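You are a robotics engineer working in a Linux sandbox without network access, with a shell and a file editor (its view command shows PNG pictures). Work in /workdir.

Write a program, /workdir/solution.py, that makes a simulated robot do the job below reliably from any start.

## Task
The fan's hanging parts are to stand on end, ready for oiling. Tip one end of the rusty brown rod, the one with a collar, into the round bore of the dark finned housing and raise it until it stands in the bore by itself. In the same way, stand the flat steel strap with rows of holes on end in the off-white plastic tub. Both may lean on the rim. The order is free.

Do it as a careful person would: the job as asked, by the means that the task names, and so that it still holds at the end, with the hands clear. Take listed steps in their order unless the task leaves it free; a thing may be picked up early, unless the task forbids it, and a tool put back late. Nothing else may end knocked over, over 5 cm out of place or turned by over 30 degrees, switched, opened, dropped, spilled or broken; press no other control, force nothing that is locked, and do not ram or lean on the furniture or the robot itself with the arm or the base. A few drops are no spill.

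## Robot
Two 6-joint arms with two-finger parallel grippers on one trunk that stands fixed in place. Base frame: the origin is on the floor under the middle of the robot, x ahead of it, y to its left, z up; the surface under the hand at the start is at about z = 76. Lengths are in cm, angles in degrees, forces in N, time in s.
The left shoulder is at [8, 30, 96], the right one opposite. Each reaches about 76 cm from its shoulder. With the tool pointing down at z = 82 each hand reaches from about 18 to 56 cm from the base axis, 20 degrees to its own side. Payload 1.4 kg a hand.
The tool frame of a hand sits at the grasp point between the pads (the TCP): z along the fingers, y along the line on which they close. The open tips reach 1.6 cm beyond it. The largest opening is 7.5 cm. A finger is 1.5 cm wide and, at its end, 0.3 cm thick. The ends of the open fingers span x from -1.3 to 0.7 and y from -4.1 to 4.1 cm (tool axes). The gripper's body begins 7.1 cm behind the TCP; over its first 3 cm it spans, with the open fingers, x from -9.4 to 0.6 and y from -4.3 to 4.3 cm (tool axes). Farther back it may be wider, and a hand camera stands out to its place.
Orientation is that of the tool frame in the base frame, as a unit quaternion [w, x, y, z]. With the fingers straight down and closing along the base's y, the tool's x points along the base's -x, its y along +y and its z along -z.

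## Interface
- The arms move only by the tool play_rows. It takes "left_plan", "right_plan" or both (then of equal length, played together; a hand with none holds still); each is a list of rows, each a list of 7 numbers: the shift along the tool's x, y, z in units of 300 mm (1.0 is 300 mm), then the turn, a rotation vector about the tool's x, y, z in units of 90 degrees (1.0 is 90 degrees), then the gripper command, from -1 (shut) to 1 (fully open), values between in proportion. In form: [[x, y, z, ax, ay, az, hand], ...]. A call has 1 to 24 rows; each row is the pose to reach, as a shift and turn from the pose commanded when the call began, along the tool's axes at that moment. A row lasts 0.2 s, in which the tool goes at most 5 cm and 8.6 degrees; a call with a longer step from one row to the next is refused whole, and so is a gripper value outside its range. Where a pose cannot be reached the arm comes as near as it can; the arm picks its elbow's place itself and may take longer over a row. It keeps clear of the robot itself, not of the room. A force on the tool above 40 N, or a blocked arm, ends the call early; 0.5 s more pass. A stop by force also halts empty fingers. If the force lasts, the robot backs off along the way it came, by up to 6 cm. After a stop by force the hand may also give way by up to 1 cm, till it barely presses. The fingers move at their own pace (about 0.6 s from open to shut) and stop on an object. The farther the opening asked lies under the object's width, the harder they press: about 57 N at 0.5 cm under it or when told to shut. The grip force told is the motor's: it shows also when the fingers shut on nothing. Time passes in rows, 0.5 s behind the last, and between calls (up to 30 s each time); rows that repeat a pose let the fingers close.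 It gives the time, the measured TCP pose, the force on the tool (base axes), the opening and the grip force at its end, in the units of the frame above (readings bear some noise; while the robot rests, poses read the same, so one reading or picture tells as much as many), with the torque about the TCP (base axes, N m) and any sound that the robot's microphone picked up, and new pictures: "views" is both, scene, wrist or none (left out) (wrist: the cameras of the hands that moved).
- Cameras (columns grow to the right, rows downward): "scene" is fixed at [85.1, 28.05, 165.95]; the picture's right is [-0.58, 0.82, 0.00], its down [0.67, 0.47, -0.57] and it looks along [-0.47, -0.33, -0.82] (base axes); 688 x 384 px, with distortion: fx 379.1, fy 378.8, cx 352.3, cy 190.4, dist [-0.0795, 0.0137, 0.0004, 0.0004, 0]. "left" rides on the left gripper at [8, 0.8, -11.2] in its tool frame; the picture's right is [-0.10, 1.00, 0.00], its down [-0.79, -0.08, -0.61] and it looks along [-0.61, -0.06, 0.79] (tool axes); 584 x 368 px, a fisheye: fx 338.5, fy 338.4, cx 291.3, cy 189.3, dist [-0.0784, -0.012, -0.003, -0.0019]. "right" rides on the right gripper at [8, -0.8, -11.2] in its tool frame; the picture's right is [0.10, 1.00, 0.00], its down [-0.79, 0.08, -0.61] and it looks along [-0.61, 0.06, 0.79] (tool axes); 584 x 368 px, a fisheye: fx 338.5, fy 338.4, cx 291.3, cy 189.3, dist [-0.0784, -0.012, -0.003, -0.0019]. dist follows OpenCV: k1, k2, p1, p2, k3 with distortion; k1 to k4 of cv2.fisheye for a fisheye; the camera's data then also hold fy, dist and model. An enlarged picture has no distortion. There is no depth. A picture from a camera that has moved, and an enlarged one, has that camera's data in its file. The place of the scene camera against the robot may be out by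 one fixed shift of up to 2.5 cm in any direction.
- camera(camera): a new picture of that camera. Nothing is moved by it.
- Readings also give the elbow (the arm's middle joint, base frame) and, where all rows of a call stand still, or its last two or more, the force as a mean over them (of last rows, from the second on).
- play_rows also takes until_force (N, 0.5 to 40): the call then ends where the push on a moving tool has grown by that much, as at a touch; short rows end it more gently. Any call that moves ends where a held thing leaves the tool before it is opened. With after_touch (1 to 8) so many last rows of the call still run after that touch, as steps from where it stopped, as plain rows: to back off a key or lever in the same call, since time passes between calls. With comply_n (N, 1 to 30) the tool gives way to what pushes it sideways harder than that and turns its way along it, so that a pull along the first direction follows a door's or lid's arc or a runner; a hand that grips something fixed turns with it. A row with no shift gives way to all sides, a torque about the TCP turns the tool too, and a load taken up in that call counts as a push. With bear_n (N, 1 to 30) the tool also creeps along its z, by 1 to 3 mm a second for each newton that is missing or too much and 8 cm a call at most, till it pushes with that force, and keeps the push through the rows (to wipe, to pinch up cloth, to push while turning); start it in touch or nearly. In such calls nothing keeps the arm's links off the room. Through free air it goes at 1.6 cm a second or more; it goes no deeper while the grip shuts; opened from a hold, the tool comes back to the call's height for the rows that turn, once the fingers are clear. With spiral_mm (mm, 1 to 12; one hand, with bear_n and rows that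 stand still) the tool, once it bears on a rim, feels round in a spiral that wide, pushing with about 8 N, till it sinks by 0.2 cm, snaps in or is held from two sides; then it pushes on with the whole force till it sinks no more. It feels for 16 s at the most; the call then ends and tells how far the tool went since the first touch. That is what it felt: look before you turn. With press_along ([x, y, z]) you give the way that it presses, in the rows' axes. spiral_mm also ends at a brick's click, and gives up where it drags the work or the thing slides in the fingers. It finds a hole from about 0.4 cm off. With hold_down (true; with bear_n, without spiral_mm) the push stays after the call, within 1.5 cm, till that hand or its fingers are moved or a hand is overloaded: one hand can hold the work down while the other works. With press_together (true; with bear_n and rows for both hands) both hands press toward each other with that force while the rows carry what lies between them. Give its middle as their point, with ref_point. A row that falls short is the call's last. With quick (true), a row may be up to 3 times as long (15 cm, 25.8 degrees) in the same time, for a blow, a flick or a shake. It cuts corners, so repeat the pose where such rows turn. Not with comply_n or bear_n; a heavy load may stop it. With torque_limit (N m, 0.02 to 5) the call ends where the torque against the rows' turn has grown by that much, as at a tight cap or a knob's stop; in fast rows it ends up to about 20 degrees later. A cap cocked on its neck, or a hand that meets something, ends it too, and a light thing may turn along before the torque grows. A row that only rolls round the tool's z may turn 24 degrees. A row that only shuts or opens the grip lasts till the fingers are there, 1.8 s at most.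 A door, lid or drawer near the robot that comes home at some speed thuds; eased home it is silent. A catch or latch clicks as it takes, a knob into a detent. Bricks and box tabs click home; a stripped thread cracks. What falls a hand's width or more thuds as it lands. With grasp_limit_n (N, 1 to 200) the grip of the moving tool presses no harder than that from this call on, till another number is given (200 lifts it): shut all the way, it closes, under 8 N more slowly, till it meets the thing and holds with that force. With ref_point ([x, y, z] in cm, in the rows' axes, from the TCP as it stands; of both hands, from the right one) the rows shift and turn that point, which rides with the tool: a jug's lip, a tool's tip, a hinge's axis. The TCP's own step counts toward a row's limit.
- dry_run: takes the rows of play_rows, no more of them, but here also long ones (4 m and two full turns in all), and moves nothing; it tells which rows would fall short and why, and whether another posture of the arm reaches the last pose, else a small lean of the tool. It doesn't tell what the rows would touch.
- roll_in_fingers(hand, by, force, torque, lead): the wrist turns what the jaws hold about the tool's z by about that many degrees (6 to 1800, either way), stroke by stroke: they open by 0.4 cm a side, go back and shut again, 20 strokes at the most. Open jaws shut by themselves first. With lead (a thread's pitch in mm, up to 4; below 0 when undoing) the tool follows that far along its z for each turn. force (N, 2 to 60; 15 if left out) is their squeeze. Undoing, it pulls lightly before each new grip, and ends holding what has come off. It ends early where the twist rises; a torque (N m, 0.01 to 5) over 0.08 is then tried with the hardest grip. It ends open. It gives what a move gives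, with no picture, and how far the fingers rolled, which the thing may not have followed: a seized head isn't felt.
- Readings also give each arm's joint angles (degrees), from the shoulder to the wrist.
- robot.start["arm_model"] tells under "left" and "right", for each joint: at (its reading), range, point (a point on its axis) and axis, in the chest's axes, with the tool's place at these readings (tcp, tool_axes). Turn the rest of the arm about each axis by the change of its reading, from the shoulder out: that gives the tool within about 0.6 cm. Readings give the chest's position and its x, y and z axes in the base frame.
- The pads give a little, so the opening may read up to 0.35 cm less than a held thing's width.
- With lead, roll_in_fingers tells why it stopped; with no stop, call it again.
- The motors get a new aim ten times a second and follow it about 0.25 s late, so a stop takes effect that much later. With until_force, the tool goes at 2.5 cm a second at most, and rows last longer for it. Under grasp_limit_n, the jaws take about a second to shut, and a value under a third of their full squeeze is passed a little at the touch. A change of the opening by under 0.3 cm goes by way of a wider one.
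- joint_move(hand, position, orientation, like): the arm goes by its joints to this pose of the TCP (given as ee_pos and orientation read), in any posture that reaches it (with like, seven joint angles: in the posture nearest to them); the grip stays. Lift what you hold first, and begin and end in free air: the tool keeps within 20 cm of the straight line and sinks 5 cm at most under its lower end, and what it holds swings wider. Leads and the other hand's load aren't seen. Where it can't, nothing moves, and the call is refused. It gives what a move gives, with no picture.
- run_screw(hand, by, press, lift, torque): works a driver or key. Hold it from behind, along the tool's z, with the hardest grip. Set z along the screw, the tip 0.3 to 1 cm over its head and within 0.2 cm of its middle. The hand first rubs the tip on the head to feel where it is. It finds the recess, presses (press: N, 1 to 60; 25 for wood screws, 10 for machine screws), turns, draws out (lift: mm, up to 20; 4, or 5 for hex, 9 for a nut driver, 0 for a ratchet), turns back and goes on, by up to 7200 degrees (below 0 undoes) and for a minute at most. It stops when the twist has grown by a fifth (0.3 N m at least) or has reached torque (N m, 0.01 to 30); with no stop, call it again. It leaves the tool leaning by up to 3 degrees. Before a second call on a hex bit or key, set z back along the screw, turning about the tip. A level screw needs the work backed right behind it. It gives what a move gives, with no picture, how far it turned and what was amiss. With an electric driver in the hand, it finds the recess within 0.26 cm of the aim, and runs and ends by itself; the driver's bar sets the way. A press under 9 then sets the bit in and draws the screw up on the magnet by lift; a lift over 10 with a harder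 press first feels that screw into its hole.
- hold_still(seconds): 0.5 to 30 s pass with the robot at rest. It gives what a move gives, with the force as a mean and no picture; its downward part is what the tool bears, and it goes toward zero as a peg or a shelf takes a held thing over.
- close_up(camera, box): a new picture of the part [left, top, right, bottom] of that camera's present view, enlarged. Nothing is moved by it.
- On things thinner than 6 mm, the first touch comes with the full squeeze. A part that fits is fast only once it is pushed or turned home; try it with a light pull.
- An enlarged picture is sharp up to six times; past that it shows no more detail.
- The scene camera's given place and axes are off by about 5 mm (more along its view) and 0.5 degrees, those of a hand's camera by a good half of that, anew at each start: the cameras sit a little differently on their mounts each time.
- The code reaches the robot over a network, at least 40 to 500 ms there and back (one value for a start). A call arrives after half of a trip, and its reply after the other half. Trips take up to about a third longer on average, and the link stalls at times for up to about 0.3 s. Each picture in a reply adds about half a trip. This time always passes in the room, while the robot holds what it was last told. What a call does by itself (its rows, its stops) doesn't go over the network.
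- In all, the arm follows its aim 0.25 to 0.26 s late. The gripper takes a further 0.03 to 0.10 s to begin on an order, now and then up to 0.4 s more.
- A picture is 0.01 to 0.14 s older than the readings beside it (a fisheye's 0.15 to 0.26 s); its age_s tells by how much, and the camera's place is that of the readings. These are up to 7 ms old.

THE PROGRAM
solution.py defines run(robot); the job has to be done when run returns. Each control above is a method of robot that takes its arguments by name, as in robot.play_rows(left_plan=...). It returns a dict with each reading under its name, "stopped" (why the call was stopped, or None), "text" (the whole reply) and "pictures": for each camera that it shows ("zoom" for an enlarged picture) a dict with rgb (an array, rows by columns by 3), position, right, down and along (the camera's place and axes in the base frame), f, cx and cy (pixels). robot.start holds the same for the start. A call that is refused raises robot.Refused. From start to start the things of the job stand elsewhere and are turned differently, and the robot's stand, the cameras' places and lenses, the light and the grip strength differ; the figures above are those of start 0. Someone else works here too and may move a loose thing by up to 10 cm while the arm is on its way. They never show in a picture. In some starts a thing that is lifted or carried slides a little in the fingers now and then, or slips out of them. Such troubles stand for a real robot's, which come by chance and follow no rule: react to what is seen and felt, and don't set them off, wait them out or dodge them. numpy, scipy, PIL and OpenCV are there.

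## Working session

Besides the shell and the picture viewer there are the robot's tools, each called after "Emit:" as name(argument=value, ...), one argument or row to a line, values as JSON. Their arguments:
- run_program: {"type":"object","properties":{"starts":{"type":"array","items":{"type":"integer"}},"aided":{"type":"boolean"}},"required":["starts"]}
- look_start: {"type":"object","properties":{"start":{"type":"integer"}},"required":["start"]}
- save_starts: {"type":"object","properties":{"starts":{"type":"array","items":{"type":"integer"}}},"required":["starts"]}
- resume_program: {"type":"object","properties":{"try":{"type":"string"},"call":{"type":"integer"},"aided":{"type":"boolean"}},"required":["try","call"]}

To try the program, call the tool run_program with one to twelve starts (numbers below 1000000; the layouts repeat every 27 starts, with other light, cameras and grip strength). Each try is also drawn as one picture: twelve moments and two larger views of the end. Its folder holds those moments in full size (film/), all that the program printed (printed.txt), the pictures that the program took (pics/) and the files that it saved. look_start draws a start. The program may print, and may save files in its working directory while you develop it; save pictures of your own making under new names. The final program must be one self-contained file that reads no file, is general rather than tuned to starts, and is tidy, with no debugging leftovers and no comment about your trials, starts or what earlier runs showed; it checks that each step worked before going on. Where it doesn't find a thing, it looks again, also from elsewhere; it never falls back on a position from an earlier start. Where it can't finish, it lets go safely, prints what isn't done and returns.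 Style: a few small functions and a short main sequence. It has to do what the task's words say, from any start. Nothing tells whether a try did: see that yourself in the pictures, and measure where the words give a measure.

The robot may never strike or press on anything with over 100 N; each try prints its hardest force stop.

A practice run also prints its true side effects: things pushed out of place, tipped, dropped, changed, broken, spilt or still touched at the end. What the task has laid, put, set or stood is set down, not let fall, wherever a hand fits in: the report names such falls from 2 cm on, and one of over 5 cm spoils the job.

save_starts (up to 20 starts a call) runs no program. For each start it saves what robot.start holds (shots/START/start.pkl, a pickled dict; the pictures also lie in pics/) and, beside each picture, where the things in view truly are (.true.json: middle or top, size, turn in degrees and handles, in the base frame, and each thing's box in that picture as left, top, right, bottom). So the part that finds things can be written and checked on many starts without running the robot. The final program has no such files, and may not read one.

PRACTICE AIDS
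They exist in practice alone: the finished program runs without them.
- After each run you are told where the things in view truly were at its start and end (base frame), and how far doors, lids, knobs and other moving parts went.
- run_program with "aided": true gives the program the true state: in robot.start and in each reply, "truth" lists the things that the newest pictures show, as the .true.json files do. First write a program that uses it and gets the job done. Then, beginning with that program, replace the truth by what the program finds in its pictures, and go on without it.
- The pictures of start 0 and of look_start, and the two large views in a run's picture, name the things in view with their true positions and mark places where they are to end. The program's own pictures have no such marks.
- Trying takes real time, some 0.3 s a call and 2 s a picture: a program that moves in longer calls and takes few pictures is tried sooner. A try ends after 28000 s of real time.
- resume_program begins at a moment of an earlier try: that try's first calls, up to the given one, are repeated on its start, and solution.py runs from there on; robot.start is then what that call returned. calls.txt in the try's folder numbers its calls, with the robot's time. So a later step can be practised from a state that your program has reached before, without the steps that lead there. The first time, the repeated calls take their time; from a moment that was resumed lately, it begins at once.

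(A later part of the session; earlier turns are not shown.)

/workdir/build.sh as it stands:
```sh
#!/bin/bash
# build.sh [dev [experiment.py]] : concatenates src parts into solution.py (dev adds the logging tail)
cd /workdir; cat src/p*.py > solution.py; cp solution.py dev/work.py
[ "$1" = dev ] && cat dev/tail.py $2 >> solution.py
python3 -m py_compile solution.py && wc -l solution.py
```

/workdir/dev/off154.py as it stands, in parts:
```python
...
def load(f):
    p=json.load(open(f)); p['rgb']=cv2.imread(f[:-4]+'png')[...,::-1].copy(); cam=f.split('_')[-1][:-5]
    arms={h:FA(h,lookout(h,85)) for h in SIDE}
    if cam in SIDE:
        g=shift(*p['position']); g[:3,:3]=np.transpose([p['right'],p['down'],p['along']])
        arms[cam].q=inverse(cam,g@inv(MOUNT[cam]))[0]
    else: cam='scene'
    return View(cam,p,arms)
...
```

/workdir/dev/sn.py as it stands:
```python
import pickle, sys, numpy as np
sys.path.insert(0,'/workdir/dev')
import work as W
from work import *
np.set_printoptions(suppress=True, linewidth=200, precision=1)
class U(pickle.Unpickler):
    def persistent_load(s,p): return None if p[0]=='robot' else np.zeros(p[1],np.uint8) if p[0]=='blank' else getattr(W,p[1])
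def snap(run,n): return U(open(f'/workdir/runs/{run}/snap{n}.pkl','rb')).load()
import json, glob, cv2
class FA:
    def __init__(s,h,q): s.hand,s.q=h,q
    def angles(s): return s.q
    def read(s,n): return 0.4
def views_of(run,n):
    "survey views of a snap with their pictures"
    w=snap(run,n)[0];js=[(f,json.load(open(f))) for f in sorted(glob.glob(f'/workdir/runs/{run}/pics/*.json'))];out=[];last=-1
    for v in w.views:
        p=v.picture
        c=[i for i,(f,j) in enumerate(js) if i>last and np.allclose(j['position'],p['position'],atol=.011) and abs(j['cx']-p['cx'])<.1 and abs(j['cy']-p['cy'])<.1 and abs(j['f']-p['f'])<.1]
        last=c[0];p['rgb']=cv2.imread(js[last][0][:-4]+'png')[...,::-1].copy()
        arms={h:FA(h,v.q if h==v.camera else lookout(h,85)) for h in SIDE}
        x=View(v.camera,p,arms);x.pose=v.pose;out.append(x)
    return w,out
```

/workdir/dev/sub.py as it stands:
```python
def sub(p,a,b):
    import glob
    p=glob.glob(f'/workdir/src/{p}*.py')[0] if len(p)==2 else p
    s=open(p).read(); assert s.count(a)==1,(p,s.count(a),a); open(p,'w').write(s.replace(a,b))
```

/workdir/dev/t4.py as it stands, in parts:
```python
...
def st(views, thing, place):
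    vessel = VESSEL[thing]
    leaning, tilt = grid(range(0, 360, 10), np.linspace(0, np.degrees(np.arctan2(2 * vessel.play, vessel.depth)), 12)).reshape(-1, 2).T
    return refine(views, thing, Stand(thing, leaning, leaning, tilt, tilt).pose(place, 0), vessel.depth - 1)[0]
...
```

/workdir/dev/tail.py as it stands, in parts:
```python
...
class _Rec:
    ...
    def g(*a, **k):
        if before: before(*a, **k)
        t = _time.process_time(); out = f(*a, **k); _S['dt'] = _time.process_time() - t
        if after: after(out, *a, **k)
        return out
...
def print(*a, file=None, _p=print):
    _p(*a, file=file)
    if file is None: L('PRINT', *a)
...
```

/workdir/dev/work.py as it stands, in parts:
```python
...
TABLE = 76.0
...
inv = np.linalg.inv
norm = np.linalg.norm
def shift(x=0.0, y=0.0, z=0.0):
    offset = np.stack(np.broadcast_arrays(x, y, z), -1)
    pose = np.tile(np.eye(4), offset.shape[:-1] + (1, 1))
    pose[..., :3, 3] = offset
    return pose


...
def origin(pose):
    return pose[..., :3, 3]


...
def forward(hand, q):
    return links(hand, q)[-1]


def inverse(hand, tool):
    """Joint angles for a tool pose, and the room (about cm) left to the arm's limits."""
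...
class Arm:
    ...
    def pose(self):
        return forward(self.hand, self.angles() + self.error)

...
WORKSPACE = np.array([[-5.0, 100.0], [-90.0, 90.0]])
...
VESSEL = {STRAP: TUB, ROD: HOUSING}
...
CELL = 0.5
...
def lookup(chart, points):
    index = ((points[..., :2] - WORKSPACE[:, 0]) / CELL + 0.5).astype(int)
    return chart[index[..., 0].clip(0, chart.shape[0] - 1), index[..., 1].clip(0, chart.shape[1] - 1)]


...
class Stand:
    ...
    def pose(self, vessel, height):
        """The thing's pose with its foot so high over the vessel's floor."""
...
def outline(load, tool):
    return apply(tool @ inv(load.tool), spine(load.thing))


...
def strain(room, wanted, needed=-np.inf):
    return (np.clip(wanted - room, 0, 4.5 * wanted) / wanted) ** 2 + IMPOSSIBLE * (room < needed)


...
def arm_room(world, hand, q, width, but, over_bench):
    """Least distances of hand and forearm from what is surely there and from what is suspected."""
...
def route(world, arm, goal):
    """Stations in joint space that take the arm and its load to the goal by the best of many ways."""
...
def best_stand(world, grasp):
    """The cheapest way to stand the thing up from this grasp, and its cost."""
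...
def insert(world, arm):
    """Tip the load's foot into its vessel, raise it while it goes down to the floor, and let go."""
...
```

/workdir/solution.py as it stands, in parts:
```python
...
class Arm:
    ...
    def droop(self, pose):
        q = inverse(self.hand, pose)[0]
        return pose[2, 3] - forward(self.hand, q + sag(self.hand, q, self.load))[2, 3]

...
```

View /tmp/c.png

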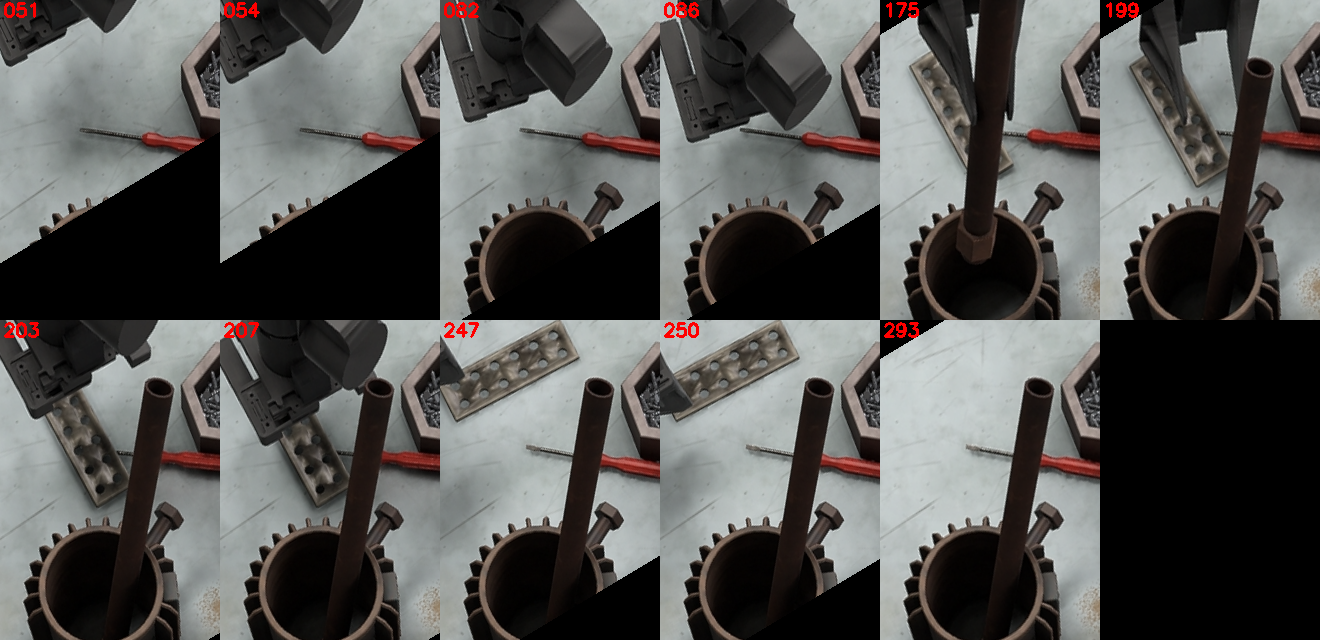

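```bash
cd /workdir; cat > dev/routes.py <<'E'
import sys; sys.path.insert(0,'/workdir/dev')
from sn import *
import re, time
def make(wt,margin):
    def travel_cost(world, arm, q):
        carried, tools = [arm.load.thing] if arm.load else [], forward(arm.hand, q)
        rooms = np.array(arm_room(world, arm.hand, q, arm.opening, carried, True))
        cost = strain(inverse(arm.hand, tools)[1], 2)
        points = outline(arm.load, tools)
        rooms = np.minimum(rooms, np.min(world.room(points, carried, True), -1))
        fr=lookup(world.free, points)
        cost += (points[..., 2].mean(-1) - TABLE) / 100 + (0.25*(fr<1).mean(-1) if wt is None else wt*(np.clip(1-fr/margin,0,1).mean(-1)+np.clip(1-fr/margin,0,1).max(-1))/2)
        return cost + 4 * strain(rooms[0], 8, 1.5) + 2 * strain(rooms[1], 6)
    return travel_cost
variants=[(None,0),(0.6,4),(1.5,4)]
tot=np.zeros((len(variants),5)); ims=[]
for run in sys.argv[1:]:
    log=open(f'/workdir/runs/{run}/log.txt').read(); seen=set()
    for m in re.finditer(r'PLAN (\w+) [^\n]*STAND(?:(?!PLAN).)*?\n *(\d+) +\d+s +grip',log,re.S):
        if m[1] in seen: continue
        seen.add(m[1])
        try: w,a,g=snap(run,int(m[2]))
        except FileNotFoundError: continue
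        q0=inverse(a.hand,shift(z=6)@a.pose())[0]; a.angles=lambda q0=q0,a=a: q0-a.error
        v=VESSEL[g.thing]; goal=inverse(a.hand,best_stand(w,a.load)[1].pose(w.places[v],v.depth+6)@a.load.tool)[0]
        out=[]; im=np.repeat(np.clip(w.free*40,0,120).astype(np.uint8)[...,None],3,2).repeat(2,0).repeat(2,1).copy()
        for k,var in enumerate(variants):
            W.travel_cost=make(*var); kn=np.r_[[q0],route(w,a,goal)]
            q=np.concatenate([np.linspace(x,y,40) for x,y in zip(kn,kn[1:])]); t=forward(a.hand,q); st=inv(t[:-1])@t[1:]
            dt=np.maximum(norm(origin(st),axis=1)/4,np.degrees(Rotation.from_matrix(st[:,:3,:3]).magnitude())/7)*1.5*1.25*0.2
            p=outline(a.load,t[1:]); fr=lookup(w.free,p).min(1); early=np.cumsum(dt)<5
            room=np.min(w.room(p,[g.thing],True)[0][15:])
            r=[dt.sum(),(dt*(fr<2)).sum(),(dt*(fr<2)*early).sum(),(dt*(p[...,2].mean(1)-TABLE)).sum()/dt.sum(),room]; tot[k]+=r
            out.append('%4.1f %4.1f %3.1f h%2.0f r%.0f'%tuple(r))
            for e in (p[:,0],p[:,-1]): cv2.polylines(im,[np.int32((e[:,:2]-WORKSPACE[:,0])/CELL*2)[:,::-1].copy()],False,[(0,0,255),(0,255,0),(255,200,0)][k])
        print(run[-3:],m[1][0],' | '.join(out),flush=True); ims.append(im[40:380,60:660])
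print(tot/len(ims)); ims=ims[:12]
cv2.imwrite('/tmp/routes.png',cv2.resize(np.vstack([np.hstack(ims[i:i+3]) for i in range(0,len(ims)-2,3)]),None,fx=.7,fy=.7,interpolation=cv2.INTER_AREA))
E
time python3 dev/routes.py 058_start165 058_start180 058_start169 058_start164 058_start170 058_start171 056_start157 056_start158 056_start161 058_start167
```

```text
165 s  6.3  4.6 3.6 h18 r6 |  5.9  3.6 3.0 h17 r5 |  6.0  4.0 3.5 h19 r6
165 r  7.3  6.3 4.0 h27 r6 |  6.9  5.4 3.5 h25 r4 |  9.9  4.2 1.0 h30 r6
180 s  7.0  4.4 3.6 h20 r6 |  7.9  2.4 1.6 h19 r6 |  8.5  1.6 0.5 h21 r6
180 r  6.5  6.0 4.6 h24 r6 |  6.6  6.0 4.6 h24 r6 |  9.6  2.7 0.0 h28 r6
169 r  8.9  2.5 0.4 h24 r6 |  8.9  1.6 0.3 h27 r6 |  8.9  1.6 0.3 h27 r6
169 s 11.9 10.3 4.5 h18 r6 | 11.8 10.1 4.7 h18 r6 | 11.8  9.5 4.5 h18 r6
164 s  8.5  7.6 4.2 h18 r6 |  8.1  4.7 1.7 h17 r6 |  8.1  4.7 1.7 h17 r6
164 r  7.7  6.2 4.1 h25 r6 |  7.7  6.3 3.5 h26 r5 |  9.4  1.1 0.2 h32 r6
170 s  9.0  3.3 0.1 h16 r6 |  9.7  1.5 0.0 h16 r6 |  9.8  1.4 0.0 h18 r6
170 r  7.1  4.5 2.7 h25 r6 |  7.8  1.3 0.0 h29 r6 |  8.0  0.9 0.0 h32 r6
171 s  6.0  3.8 3.1 h19 r6 |  5.8  3.9 3.5 h18 r6 |  6.2  3.6 2.7 h20 r6
171 r  8.0  5.9 3.1 h23 r6 |  8.7  2.2 0.9 h25 r6 |  8.7  2.2 0.9 h25 r6
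157 s  6.4  5.4 4.5 h17 r6 |  6.4  5.4 4.5 h17 r6 |  6.4  5.4 4.5 h17 r6
157 r  8.3  6.6 3.3 h28 r6 |  7.9  5.1 2.2 h27 r6 |  9.2  3.1 0.0 h31 r6
158 s  7.0  4.0 3.0 h18 r6 |  5.9  3.9 3.6 h17 r6 |  6.9  3.8 3.0 h18 r6
158 r  7.0  6.3 4.3 h25 r6 |  6.9  5.7 3.8 h25 r6 |  7.2  4.7 2.6 h27 r6
161 s  7.1  4.8 2.9 h18 r6 |  7.5  4.1 1.8 h18 r6 |  8.6  2.2 0.0 h26 r6
161 r  7.3  2.4 0.5 h23 r6 |  7.7  2.2 0.0 h24 r6 |  7.4  1.4 0.0 h26 r6
167 s  5.6  3.6 3.6 h17 r6 |  6.1  3.8 3.4 h18 r6 |  6.9  2.7 2.2 h19 r6
167 r  8.7  7.4 3.7 h23 r6 |  8.1  5.1 2.5 h22 r5 |  8.1  2.4 0.0 h23 r5
[[ 7.6  5.3  3.2 21.3  5.9]
 [ 7.6  4.2  2.5 21.5  5.7]
 [ 8.3  3.2  1.4 23.7  5.9]]
real	1m1.730s
user	0m58.650s
sys	0m2.592s
```

View /tmp/routes.png

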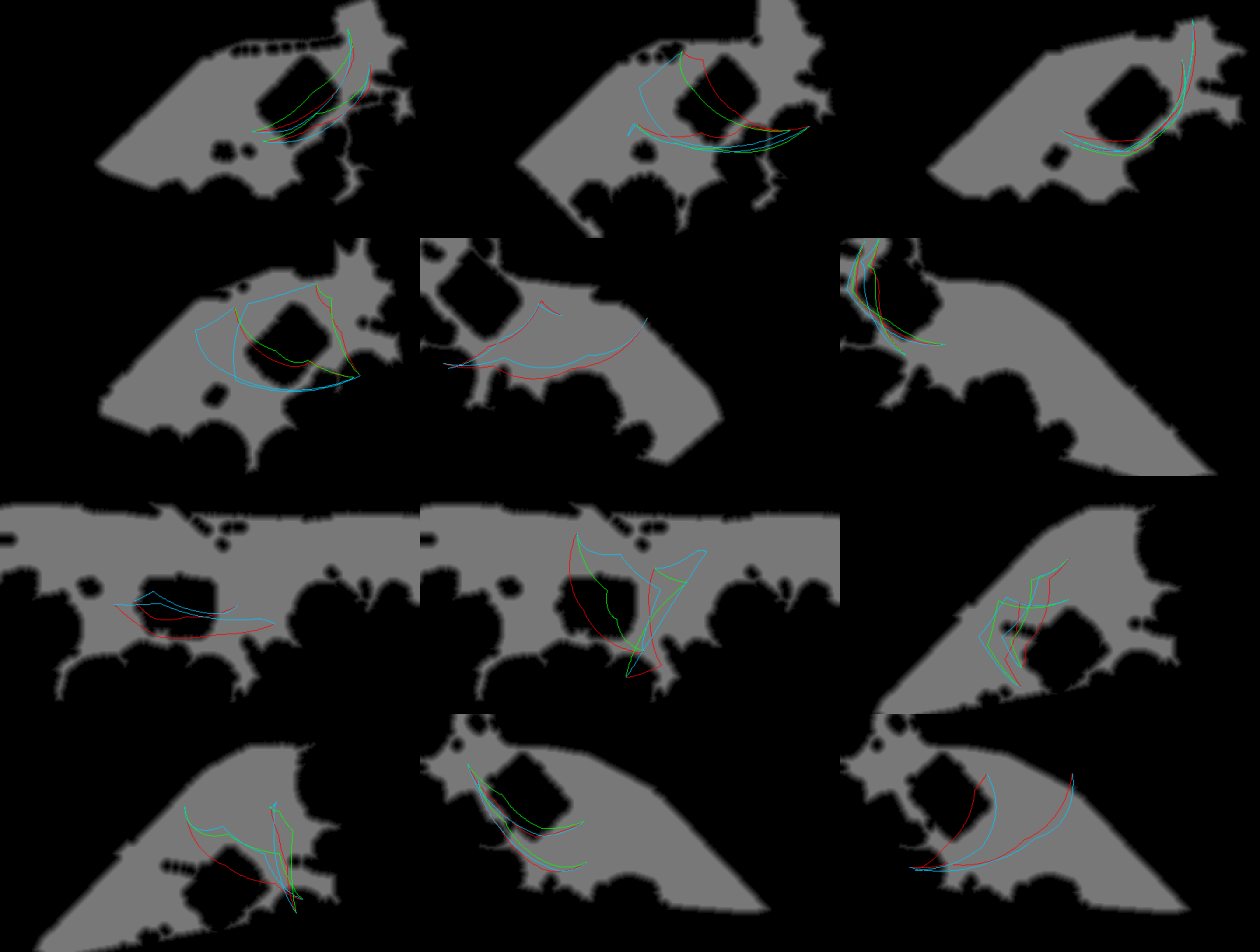

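```bash
cd /workdir/dev; python3 - <<'E'
from sub import sub
sub('p5','''        cost += (points[..., 2].mean(-1) - TABLE) / 100 + 0.25 * (lookup(world.free, points) < 1).mean(-1)
''','''        clutter = np.clip(1 - lookup(world.free, points) / 4, 0, 1)
        cost += (points[..., 2].mean(-1) - TABLE) / 100 + 0.3 * (clutter.mean(-1) + clutter.max(-1))
''')
sub('p1','if self.droop(pose) < 5)','if self.droop(pose) < 3.8)')
E
cd ..; cp -r src dev/src_v12; ./build.sh dev
```

```text
1520 solution.py
```

Emit:
run_program(
  starts=[177,197,192,172,173,174,175,176,178,179],
)

```text
start 177: the program ran to its end; ended at 309 s after 170 calls; force stops 0; side effects: none; picture: runs/059_start177/film.png
truly, at the start (base frame, cm): short rusty down-rod middle [40.9, 7.6, 77.5], turned -50.0 degrees; bore of the finned housing top [53.4, 55.5, 75.9], turned 135.0 degrees; slotted strap middle [19.9, 41.6, 76.2], turned 88.0 degrees; plastic tub middle [57.5, 12.0, 80.3], turned 110.0 degrees; parts tray middle [42.4, 28.3, 77.2], turned 135.0 degrees; slot insulating paper middle [57.4, 41.6, 76.0]; leather wallet middle [66.5, 36.4, 77.4], turned 121.0 degrees; finned motor housing middle [54.9, 57.0, 82.7], turned 135.0 degrees; thin screwdriver middle [35.0, 59.9, 76.6], turned -98.0 degrees; hexagonal pot middle [30.3, 67.7, 78.0], turned 141.0 degrees; oil can middle [81.0, -16.6, 85.3], turned 155.0 degrees; burnt fan stator middle [83.4, 31.1, 83.7], turned 155.0 degrees; burnt fan bottom cover middle [83.4, 31.1, 77.8], turned 155.0 degrees
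truly, at the end (base frame, cm): short rusty down-rod middle [53.0, 59.6, 91.2], turned 101.0 degrees; slotted strap middle [59.0, 11.9, 81.6], turned 80.0 degrees; plastic tub middle [57.7, 12.1, 80.3], turned 109.0 degrees; grey fan top cover middle [6.1, 65.8, 83.3], turned 175.0 degrees; grey fan stator middle [6.1, 65.8, 85.3], turned 175.0 degrees; grey fan bottom cover middle [6.1, 65.8, 79.4], turned 175.0 degrees; combination pliers middle [16.8, 68.2, 76.7], turned -99.0 degrees; combination pliers handle middle [18.5, 69.1, 76.7], turned to 0.0 degrees (shut 0.0, open 32.0); notebook middle [5.7, 70.6, 76.8], turned 95.0 degrees; hexagonal pot middle [30.3, 67.7, 78.0], turned 141.0 degrees; short screwdriver middle [22.8, 72.5, 77.0], turned -83.0 degrees; thin screwdriver middle [35.0, 59.9, 76.6], turned -98.0 degrees; pin punch middle [14.8, 78.5, 76.4], turned -92.0 degrees; steel scale pan middle [1.0, 85.3, 81.6], turned 135.0 degrees; old capacitor middle [9.7, 86.2, 77.0], turned 107.0 degrees; wire scale middle [-5.7, 82.6, 77.7], turned 115.0 degrees
truly, parts that move: combination pliers handle turns from 0 (shut) to 32 (open) degrees: 0 at the start, 0 to 0 on the way, 0 at the end
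Done: the strap in the tub.
Done: the rod in the housing.

start 197: the program ran to its end; ended at 854 s after 422 calls; force stops 0; side effects: none; picture: runs/059_start197/film.png
truly, at the start (base frame, cm): short rusty down-rod middle [55.2, -20.5, 77.4], turned -101.0 degrees; bore of the finned housing top [78.1, 30.8, 75.9], turned 135.0 degrees; slotted strap middle [44.8, 15.5, 76.2], turned 162.0 degrees; plastic tub middle [80.3, -10.0, 80.3], turned 130.0 degrees; grey fan top cover middle [30.8, 41.0, 83.3], turned 175.0 degrees; grey fan stator middle [30.8, 41.0, 85.3], turned 175.0 degrees; grey fan bottom cover middle [30.8, 41.0, 79.4], turned 175.0 degrees; combination pliers middle [41.5, 43.4, 76.7], turned -99.0 degrees; combination pliers handle middle [43.3, 44.3, 76.7], turned to 0.0 degrees (shut 0.0, open 32.0); notebook middle [30.5, 45.9, 76.8], turned 95.0 degrees; hexagonal pot middle [55.0, 43.0, 78.0], turned 141.0 degrees; short screwdriver middle [47.6, 47.8, 77.0], turned -83.0 degrees; thin screwdriver middle [59.7, 35.1, 76.6], turned -98.0 degrees; pin punch middle [39.6, 53.7, 76.4], turned -92.0 degrees; old capacitor middle [34.5, 61.4, 77.0], turned 107.0 degrees; steel scale pan middle [25.7, 60.5, 81.6], turned 135.0 degrees
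truly, at the end (base frame, cm): short rusty down-rod middle [73.9, 30.8, 91.1], turned 170.0 degrees; bore of the finned housing top [78.1, 30.8, 75.9], turned 135.0 degrees; slotted strap middle [75.5, -11.2, 83.3], turned -74.0 degrees; plastic tub middle [79.4, -10.1, 80.3], turned 130.0 degrees; tare key middle [10.3, 53.8, 78.1], slid to -0.0 (shut 0.0, open 0.2); wire scale middle [19.0, 57.9, 77.7], turned 115.0 degrees; steel scale pan middle [25.7, 60.5, 81.6], turned 135.0 degrees; fan canopy middle [14.3, 68.4, 78.5], turned 135.0 degrees; grey fan top cover middle [30.8, 41.0, 83.3], turned 175.0 degrees; bunch of burnt copper wire middle [29.2, 72.1, 87.9], turned -135.0 degrees; bunch of burnt copper wire middle [26.5, 74.7, 87.9], turned 135.0 degrees; grey fan stator middle [30.8, 41.0, 85.3], turned 175.0 degrees; turn counter middle [24.7, 73.1, 82.7], turned to 0.0 degrees (shut 0.0, open 360.0); grey fan bottom cover middle [30.8, 41.0, 79.4], turned 175.0 degrees; notebook middle [30.5, 45.9, 76.8], turned 95.0 degrees; winder crank middle [29.2, 75.0, 86.7], turned to 0.0 degrees (shut 0.0, open 360.0)
truly, parts that move: combination pliers handle turns from 0 (shut) to 32 (open) degrees: 0 at the start, 0 to 0 on the way, 0 at the end; tare key slides from 0 (shut) to 2 (open) mm: -0 at the start, -0 to -0 on the way, -0 at the end; turn counter turns from 0 (shut) to 360 (open) degrees: 0 at the start, 0 to 0 on the way, 0 at the end; winder crank turns from 0 (shut) to 360 (open) degrees: 0 at the start, 0 to 0 on the way, 0 at the end
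stopped in row 7 (left hand): the held thing left the tool; the commanded pose is now the measured one
stopped in row 10 (right hand): the held thing left the tool; the commanded pose is now the measured one
the right hand does not hold the strap
stopped in row 1 (right hand): the held thing left the tool; the commanded pose is now the measured one
Done: the strap in the tub.
Done: the rod in the housing.

start 192: the program ran to its end; ended at 271 s after 166 calls; force stops 0; side effects: none; picture: runs/059_start192/film.png
truly, at the start (base frame, cm): short rusty down-rod middle [35.2, 11.1, 77.5], turned -36.0 degrees; bore of the finned housing top [49.9, 59.0, 75.9], turned 135.0 degrees; slotted strap middle [15.1, 49.1, 76.2], turned 117.0 degrees; plastic tub middle [51.6, 18.1, 80.3], turned -134.0 degrees; parts tray middle [38.9, 31.8, 77.2], turned 135.0 degrees; slot insulating paper middle [53.9, 45.1, 76.0]; leather wallet middle [63.0, 40.0, 77.4], turned 121.0 degrees; finned motor housing middle [51.4, 60.6, 82.7], turned 135.0 degrees; thin screwdriver middle [31.5, 63.4, 76.6], turned -98.0 degrees; oil can middle [77.5, -13.1, 85.3], turned 155.0 degrees; burnt fan stator middle [79.9, 34.6, 83.7], turned 155.0 degrees; burnt fan bottom cover middle [79.9, 34.6, 77.8], turned 155.0 degrees; hexagonal pot middle [26.7, 71.3, 78.0], turned 141.0 degrees
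truly, at the end (base frame, cm): short rusty down-rod middle [48.5, 63.1, 91.1], turned 108.0 degrees; slotted strap middle [55.9, 17.9, 83.3], turned 80.0 degrees; plastic tub middle [52.0, 18.2, 80.3], turned -136.0 degrees; grey fan top cover middle [2.5, 69.3, 83.3], turned 175.0 degrees; grey fan stator middle [2.5, 69.3, 85.3], turned 175.0 degrees; grey fan bottom cover middle [2.5, 69.3, 79.4], turned 175.0 degrees; combination pliers middle [13.2, 71.7, 76.7], turned -99.0 degrees; combination pliers handle middle [15.0, 72.6, 76.7], turned to 0.0 degrees (shut 0.0, open 32.0); notebook middle [2.2, 74.2, 76.8], turned 95.0 degrees; hexagonal pot middle [26.7, 71.3, 78.0], turned 141.0 degrees; thin screwdriver middle [31.5, 63.4, 76.6], turned -98.0 degrees; short screwdriver middle [19.3, 76.1, 77.0], turned -83.0 degrees; pin punch middle [11.3, 82.0, 76.4], turned -92.0 degrees; steel scale pan middle [-2.5, 88.8, 81.6], turned 135.0 degrees
truly, parts that move: combination pliers handle turns from 0 (shut) to 32 (open) degrees: 0 at the start, 0 to 0 on the way, 0 at the end
Done: the strap in the tub.
Done: the rod in the housing.

start 172: the program ran to its end; ended at 400 s after 225 calls; force stops 0; side effects: none; picture: runs/059_start172/film.png
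truly, at the start (base frame, cm): short rusty down-rod middle [31.0, -8.5, 77.5], turned 23.0 degrees; bore of the finned housing top [55.5, -53.4, 75.9], turned 45.0 degrees; slotted strap middle [40.8, -28.2, 76.2], turned -108.0 degrees; plastic tub middle [12.2, -58.3, 80.3], turned -133.0 degrees; parts tray middle [28.3, -42.4, 77.2], turned 45.0 degrees; thin screwdriver middle [59.9, -35.0, 76.6], turned 172.0 degrees; finned motor housing middle [57.0, -54.9, 82.7], turned 45.0 degrees; slot insulating paper middle [41.6, -57.4, 76.0]; hexagonal pot middle [67.7, -30.3, 78.0], turned 51.0 degrees; combination pliers handle middle [69.1, -18.5, 76.7], turned to 0.0 degrees (shut 0.0, open 32.0); combination pliers middle [68.2, -16.8, 76.7], turned 171.0 degrees; grey fan top cover middle [65.8, -6.1, 83.3], turned 85.0 degrees; grey fan stator middle [65.8, -6.1, 85.3], turned 85.0 degrees; grey fan bottom cover middle [65.8, -6.1, 79.4], turned 85.0 degrees; leather wallet middle [36.4, -66.5, 77.4], turned 31.0 degrees; short screwdriver middle [72.5, -22.8, 77.0], turned -173.0 degrees
truly, at the end (base frame, cm): short rusty down-rod middle [51.3, -52.8, 91.1], turned -180.0 degrees; bore of the finned housing top [55.5, -53.4, 75.9], turned 45.0 degrees; slotted strap middle [12.9, -58.6, 81.6], turned -108.0 degrees; plastic tub middle [11.7, -58.2, 80.3], turned -134.0 degrees; parts tray middle [28.3, -42.4, 77.2], turned 45.0 degrees; rewound fan stator middle [3.5, -81.3, 83.7], turned 115.0 degrees; rewound fan bottom cover middle [3.5, -81.3, 77.8], turned 115.0 degrees; leather wallet middle [36.4, -66.5, 77.4], turned 31.0 degrees; oil can middle [-16.6, -81.0, 85.3], turned 65.0 degrees; slot insulating paper middle [41.6, -57.4, 76.0];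 burnt fan stator middle [31.1, -83.4, 83.7], turned 65.0 degrees
truly, parts that move: combination pliers handle turns from 0 (shut) to 32 (open) degrees: 0 at the start, 0 to 0 on the way, 0 at the end; tare key slides from 0 (shut) to 2 (open) mm: -0 at the start, -0 to -0 on the way, -0 at the end
stopped in row 7 (right hand): the held thing left the tool; the commanded pose is now the measured one
Done: the strap in the tub.
Done: the rod in the housing.

start 173: the program ran to its end; ended at 588 s after 327 calls; force stops 0; side effects: none; picture: runs/059_start173/film.png
truly, at the start (base frame, cm): short rusty down-rod middle [20.2, 15.6, 77.4], turned -132.0 degrees; bore of the finned housing top [49.9, 59.0, 75.9], turned 135.0 degrees; slotted strap middle [20.0, 49.9, 76.2], turned 51.0 degrees; plastic tub middle [50.9, 12.4, 80.3], turned -114.0 degrees; parts tray middle [38.9, 31.8, 77.2], turned 135.0 degrees; slot insulating paper middle [53.9, 45.1, 76.0]; leather wallet middle [63.0, 40.0, 77.4], turned 121.0 degrees; finned motor housing middle [51.4, 60.6, 82.7], turned 135.0 degrees; thin screwdriver middle [31.5, 63.4, 76.6], turned -98.0 degrees; oil can middle [77.5, -13.1, 85.3], turned 155.0 degrees; burnt fan stator middle [79.9, 34.6, 83.7], turned 155.0 degrees; burnt fan bottom cover middle [79.9, 34.6, 77.8], turned 155.0 degrees; hexagonal pot middle [26.7, 71.3, 78.0], turned 141.0 degrees
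truly, at the end (base frame, cm): short rusty down-rod middle [51.4, 55.2, 91.2], turned -76.0 degrees; slotted strap middle [55.4, 14.8, 83.4], turned 119.0 degrees; plastic tub middle [51.8, 12.8, 80.3], turned -115.0 degrees; grey fan top cover middle [2.5, 69.3, 83.3], turned 175.0 degrees; grey fan stator middle [2.5, 69.3, 85.3], turned 175.0 degrees; grey fan bottom cover middle [2.5, 69.3, 79.4], turned 175.0 degrees; combination pliers middle [13.2, 71.7, 76.7], turned -99.0 degrees; combination pliers handle middle [15.0, 72.6, 76.7], turned to 0.0 degrees (shut 0.0, open 32.0); notebook middle [2.2, 74.2, 76.8], turned 95.0 degrees; hexagonal pot middle [26.7, 71.3, 78.0], turned 141.0 degrees; short screwdriver middle [19.3, 76.1, 77.0], turned -83.0 degrees; thin screwdriver middle [31.5, 63.4, 76.6], turned -98.0 degrees; pin punch middle [11.3, 82.0, 76.4], turned -92.0 degrees; steel scale pan middle [-2.5, 88.8, 81.6], turned 135.0 degrees
truly, parts that move: combination pliers handle turns from 0 (shut) to 32 (open) degrees: 0 at the start, 0 to 0 on the way, 0 at the end
the left hand does not hold the strap
stopped in row 1 (left hand): the held thing left the tool; the commanded pose is now the measured one
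stopped in row 17 (left hand): the held thing left the tool; the commanded pose is now the measured one
Done: the strap in the tub.
Done: the rod in the housing.

start 174: the program ran to its end; ended at 548 s after 272 calls; force stops 0; side effects: none; picture: runs/059_start174/film.png
truly, at the start (base frame, cm): short rusty down-rod middle [21.9, -1.7, 77.5], turned -90.0 degrees; bore of the finned housing top [77.0, 11.5, 75.9], turned 90.0 degrees; slotted strap middle [50.8, 27.2, 76.2], turned -169.0 degrees; plastic tub middle [48.0, -21.4, 80.3], turned 125.0 degrees; grey fan top cover middle [50.8, 52.2, 83.3], turned 130.0 degrees; grey fan stator middle [50.8, 52.2, 85.3], turned 130.0 degrees; grey fan bottom cover middle [50.8, 52.2, 79.4], turned 130.0 degrees; rewound fan stator middle [60.0, -45.0, 83.7], turned 160.0 degrees; rewound fan bottom cover middle [60.0, -45.0, 77.8], turned 160.0 degrees; oil can middle [45.5, -59.0, 85.3], turned 110.0 degrees; combination pliers handle middle [62.0, 45.7, 76.7], turned to 0.0 degrees (shut 0.0, open 32.0); combination pliers middle [60.1, 46.4, 76.7], turned -144.0 degrees; notebook middle [54.0, 55.9, 76.8], turned 50.0 degrees; thin screwdriver middle [67.1, 27.6, 76.6], turned -143.0 degrees; hexagonal pot middle [69.3, 36.5, 78.0], turned 96.0 degrees; parts tray middle [50.0, 0.0, 77.2], turned 90.0 degrees
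truly, at the end (base frame, cm): short rusty down-rod middle [73.1, 12.1, 89.9], turned 175.0 degrees; slotted strap middle [51.9, -24.0, 83.4], turned 50.0 degrees; plastic tub middle [48.6, -21.6, 80.3], turned 123.0 degrees; oil can middle [45.5, -59.0, 85.3], turned 110.0 degrees
truly, parts that move: combination pliers handle turns from 0 (shut) to 32 (open) degrees: 0 at the start, 0 to 0 on the way, 0 at the end; tare key slides from 0 (shut) to 2 (open) mm: -0 at the start, -0 to -0 on the way, -0 at the end
stopped in row 6 (left hand): the held thing left the tool; the commanded pose is now the measured one
Done: the strap in the tub.
Done: the rod in the housing.

start 175: the program ran to its end; ended at 332 s after 186 calls; force stops 0; side effects: none; picture: runs/059_start175/film.png
truly, at the start (base frame, cm): short rusty down-rod middle [30.0, -11.8, 77.5], turned 49.0 degrees; bore of the finned housing top [59.0, -49.9, 75.9], turned 45.0 degrees; slotted strap middle [45.4, -16.4, 76.2], turned 68.0 degrees; plastic tub middle [14.1, -50.9, 80.3], turned 86.0 degrees; parts tray middle [31.8, -38.9, 77.2], turned 45.0 degrees; slot insulating paper middle [45.1, -53.9, 76.0]; thin screwdriver middle [63.4, -31.5, 76.6], turned 172.0 degrees; finned motor housing middle [60.6, -51.4, 82.7], turned 45.0 degrees; hexagonal pot middle [71.3, -26.7, 78.0], turned 51.0 degrees; leather wallet middle [40.0, -63.0, 77.4], turned 31.0 degrees; combination pliers handle middle [72.6, -15.0, 76.7], turned to 0.0 degrees (shut 0.0, open 32.0); combination pliers middle [71.7, -13.2, 76.7], turned 171.0 degrees; grey fan top cover middle [69.3, -2.5, 83.3], turned 85.0 degrees; grey fan stator middle [69.3, -2.5, 85.3], turned 85.0 degrees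; grey fan bottom cover middle [69.3, -2.5, 79.4], turned 85.0 degrees; short screwdriver middle [76.1, -19.3, 77.0], turned -173.0 degrees
truly, at the end (base frame, cm): short rusty down-rod middle [54.8, -49.4, 90.9], turned -177.0 degrees; bore of the finned housing top [59.0, -49.9, 75.9], turned 45.0 degrees; slotted strap middle [12.0, -54.3, 83.2], turned -33.0 degrees; plastic tub middle [14.2, -51.0, 80.3], turned 85.0 degrees; rewound fan stator middle [7.1, -77.8, 83.7], turned 115.0 degrees; rewound fan bottom cover middle [7.1, -77.8, 77.8], turned 115.0 degrees; oil can middle [-13.1, -77.5, 85.3], turned 65.0 degrees; parts tray middle [31.8, -38.9, 77.2], turned 45.0 degrees; leather wallet middle [40.0, -63.0, 77.4], turned 31.0 degrees; burnt fan stator middle [34.6, -79.9, 83.7], turned 65.0 degrees
truly, parts that move: combination pliers handle turns from 0 (shut) to 32 (open) degrees: 0 at the start, 0 to 0 on the way, 0 at the end
Done: the strap in the tub.
Done: the rod in the housing.

start 176: the program ran to its end; ended at 300 s after 184 calls; force stops 0; side effects: none; picture: runs/059_start176/film.png
truly, at the start (base frame, cm): short rusty down-rod middle [23.9, 8.4, 77.5], turned -64.0 degrees; bore of the finned housing top [53.4, 55.5, 75.9], turned 135.0 degrees; slotted strap middle [28.6, 44.1, 76.2], turned -69.0 degrees; plastic tub middle [62.3, 20.2, 80.3], turned 135.0 degrees; parts tray middle [42.4, 28.3, 77.2], turned 135.0 degrees; slot insulating paper middle [57.4, 41.6, 76.0]; leather wallet middle [66.5, 36.4, 77.4], turned 121.0 degrees; finned motor housing middle [54.9, 57.0, 82.7], turned 135.0 degrees; thin screwdriver middle [35.0, 59.9, 76.6], turned -98.0 degrees; hexagonal pot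 middle [30.3, 67.7, 78.0], turned 141.0 degrees; oil can middle [81.0, -16.6, 85.3], turned 155.0 degrees; burnt fan stator middle [83.4, 31.1, 83.7], turned 155.0 degrees
truly, at the end (base frame, cm): short rusty down-rod middle [52.0, 59.5, 91.2], turned 97.0 degrees; slotted strap middle [66.3, 22.5, 83.3], turned -60.0 degrees; plastic tub middle [62.7, 20.4, 80.3], turned 133.0 degrees; grey fan top cover middle [6.1, 65.8, 83.3], turned 175.0 degrees; grey fan stator middle [6.1, 65.8, 85.3], turned 175.0 degrees; grey fan bottom cover middle [6.1, 65.8, 79.4], turned 175.0 degrees; notebook middle [5.7, 70.6, 76.8], turned 95.0 degrees; combination pliers middle [16.8, 68.2, 76.7], turned -99.0 degrees; combination pliers handle middle [18.5, 69.1, 76.7], turned to 0.0 degrees (shut 0.0, open 32.0); hexagonal pot middle [30.3, 67.7, 78.0], turned 141.0 degrees; short screwdriver middle [22.8, 72.5, 77.0], turned -83.0 degrees; thin screwdriver middle [35.0, 59.9, 76.6], turned -98.0 degrees; wire scale middle [-5.7, 82.6, 77.7], turned 115.0 degrees
truly, parts that move: combination pliers handle turns from 0 (shut) to 32 (open) degrees: 0 at the start, 0 to 0 on the way, 0 at the end; tare key slides from 0 (shut) to 2 (open) mm: -0 at the start, -0 to -0 on the way, -0 at the end
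Done: the strap in the tub.
Done: the rod in the housing.

start 178: the program ran to its end; ended at 284 s after 144 calls; force stops 0; side effects: none; picture: runs/059_start178/film.png
truly, at the start (base frame, cm): short rusty down-rod middle [28.0, 16.2, 77.4], turned -82.0 degrees; bore of the finned housing top [64.0, 59.0, 75.9], turned 135.0 degrees; slotted strap middle [25.9, 51.1, 76.2], turned 105.0 degrees; plastic tub middle [69.1, 21.3, 80.3], turned 137.0 degrees; parts tray middle [53.0, 31.8, 77.2], turned 135.0 degrees; slot insulating paper middle [68.0, 45.1, 76.0]; thin screwdriver middle [45.6, 63.4, 76.6], turned -98.0 degrees; finned motor housing middle [65.5, 60.6, 82.7], turned 135.0 degrees; leather wallet middle [77.1, 40.0, 77.4], turned 121.0 degrees; hexagonal pot middle [40.9, 71.3, 78.0], turned 141.0 degrees
truly, at the end (base frame, cm): short rusty down-rod middle [61.8, 62.6, 91.1], turned 114.0 degrees; bore of the finned housing top [64.0, 59.0, 75.9], turned 135.0 degrees; slotted strap middle [73.7, 21.5, 83.2], turned 89.0 degrees; plastic tub middle [69.8, 21.6, 80.3], turned 133.0 degrees; grey fan top cover middle [16.7, 69.3, 83.3], turned 175.0 degrees; grey fan stator middle [16.7, 69.3, 85.3], turned 175.0 degrees; grey fan bottom cover middle [16.7, 69.3, 79.4], turned 175.0 degrees; notebook middle [16.3, 74.2, 76.8], turned 95.0 degrees; combination pliers middle [27.4, 71.7, 76.7], turned -99.0 degrees; combination pliers handle middle [29.1, 72.6, 76.7], turned to 0.0 degrees (shut 0.0, open 32.0); wire scale middle [4.9, 86.2, 77.7], turned 115.0 degrees; steel scale pan middle [11.6, 88.8, 81.6], turned 135.0 degrees; pin punch middle [25.4, 82.0, 76.4], turned -92.0 degrees; short screwdriver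 middle [33.4, 76.1, 77.0], turned -83.0 degrees
truly, parts that move: combination pliers handle turns from 0 (shut) to 32 (open) degrees: 0 at the start, 0 to 0 on the way, 0 at the end; tare key slides from 0 (shut) to 2 (open) mm: -0 at the start, -0 to -0 on the way, -0 at the end
Done: the strap in the tub.
Done: the rod in the housing.

start 179: the program ran to its end; ended at 478 s after 222 calls; force stops 0; side effects: none; picture: runs/059_start179/film.png
truly, at the start (base frame, cm): short rusty down-rod middle [25.3, -3.9, 77.5], turned -125.0 degrees; bore of the finned housing top [77.0, 11.5, 75.9], turned 90.0 degrees; slotted strap middle [44.1, 20.5, 76.2], turned -79.0 degrees; plastic tub middle [52.1, -21.5, 80.3], turned -74.0 degrees; grey fan top cover middle [50.8, 52.2, 83.3], turned 130.0 degrees; grey fan stator middle [50.8, 52.2, 85.3], turned 130.0 degrees; grey fan bottom cover middle [50.8, 52.2, 79.4], turned 130.0 degrees; rewound fan stator middle [60.0, -45.0, 83.7], turned 160.0 degrees; rewound fan bottom cover middle [60.0, -45.0, 77.8], turned 160.0 degrees; oil can middle [45.5, -59.0, 85.3], turned 110.0 degrees; combination pliers handle middle [62.0, 45.7, 76.7], turned to 0.0 degrees (shut 0.0, open 32.0); combination pliers middle [60.1, 46.4, 76.7], turned -144.0 degrees; notebook middle [54.0, 55.9, 76.8], turned 50.0 degrees; thin screwdriver middle [67.1, 27.6, 76.6], turned -143.0 degrees; hexagonal pot middle [69.3, 36.5, 78.0], turned 96.0 degrees; parts tray middle [50.0, 0.0, 77.2], turned 90.0 degrees
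truly, at the end (base frame, cm): short rusty down-rod middle [73.2, 12.5, 89.9], turned 155.0 degrees; slotted strap middle [55.9, -23.4, 83.3], turned -119.0 degrees; plastic tub middle [52.3, -21.5, 80.3], turned -75.0 degrees; oil can middle [45.5, -59.0, 85.3], turned 110.0 degrees
truly, parts that move: combination pliers handle turns from 0 (shut) to 32 (open) degrees: 0 at the start, 0 to 0 on the way, 0 at the end
the left hand does not hold the strap
stopped in row 1 (left hand): the held thing left the tool; the commanded pose is now the measured one
Done: the strap in the tub.
Done: the rod in the housing.
```

```bash
cd /workdir; for n in 197 173 179; do grep -B2 "does not hold" runs/059_start$n/log.txt | cut -c1-110; done; ./build.sh; awk 'length>140' solution.py | wc -l; grep -nE "open\(|pickle|print\(|#" solution.py | grep -v -- "-----" | cut -c1-150; python3 -m pyflakes solution.py 2>&1 | head -3
```

```text
327   664s   sink -> -0.3 r w 7.06 g 0 F [10.9 -0.3  5.5] lag [ 0.4 -0.3  1.9] 
329   669s   grip r w 4.35 g 59 F [-2.8 -2.5  4.8] lag [ 0.4 -0.1  1.8]
330   671s PRINT the right hand does not hold the strap
 52   110s   sink -> -0.1 l w 7.01 g 1 F [-0.4 -2.7 22.7] lag [0.5 0.3 1.9] 
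 54   115s   grip l w 4.33 g 56 F [-1.5 -3.3 11.8] lag [0.2 0.2 1. ]
 55   117s PRINT the left hand does not hold the strap
 51   126s   sink -> -0.0 l w 6.99 g 0 F [-3.6  0.8  5.7] lag [ 0.8 -0.   1.7] 
 53   132s   grip l w 4.30 g 57 F [-1.7  0.8  5.7] lag [0.8 0.  1.7]
 54   135s PRINT the left hand does not hold the strap
1417 solution.py
0
91:GIVE = np.array([0, 0.06, 0.07, 0.51, 0.57, 0.57])      # how far 1 kg on a lever of 1 cm bends each joint
205:        # Rows that end with the arm far under their aim count as blocked, so there it goes by its joints instead.
472:    play: float = 0.0       # how far from a vessel's middle its thing touches the rim
788:    turned: int             # 180 if the foot is the lying thing's other end
789:    offset: float           # from the thing's middle to the fingertips, away from the foot
790:    flat: np.ndarray        # the tool's pose in the thing's frame as it is taken
793:    pushing: bool = False   # the fingers are shut, and only push the thing
794:    swing: float = 0.0      # how far the foot has since sunk about the grip
817:    facing: float           # bearing of the hand from the thing
818:    leaning: float          # bearing toward which the top leans
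919:        # Leaning farther, one finger would meet the bench before the other is past the rod's middle.
1156:    for first in range(len(views)):     # at last the hand's view alone, since anything may hide the thing from the scene camera
1170:        load.swing = swing * np.clip((swing - 4) / 10, 0, 1)    # small readings are mostly noise
1354:            print(trouble)
1398:        print(trouble)
1417:        print(f"{'Done' if thing in world.stood else 'NOT done'}: the {thing.name} in the {vessel.name}.")
python3.13: No module named pyflakes
```

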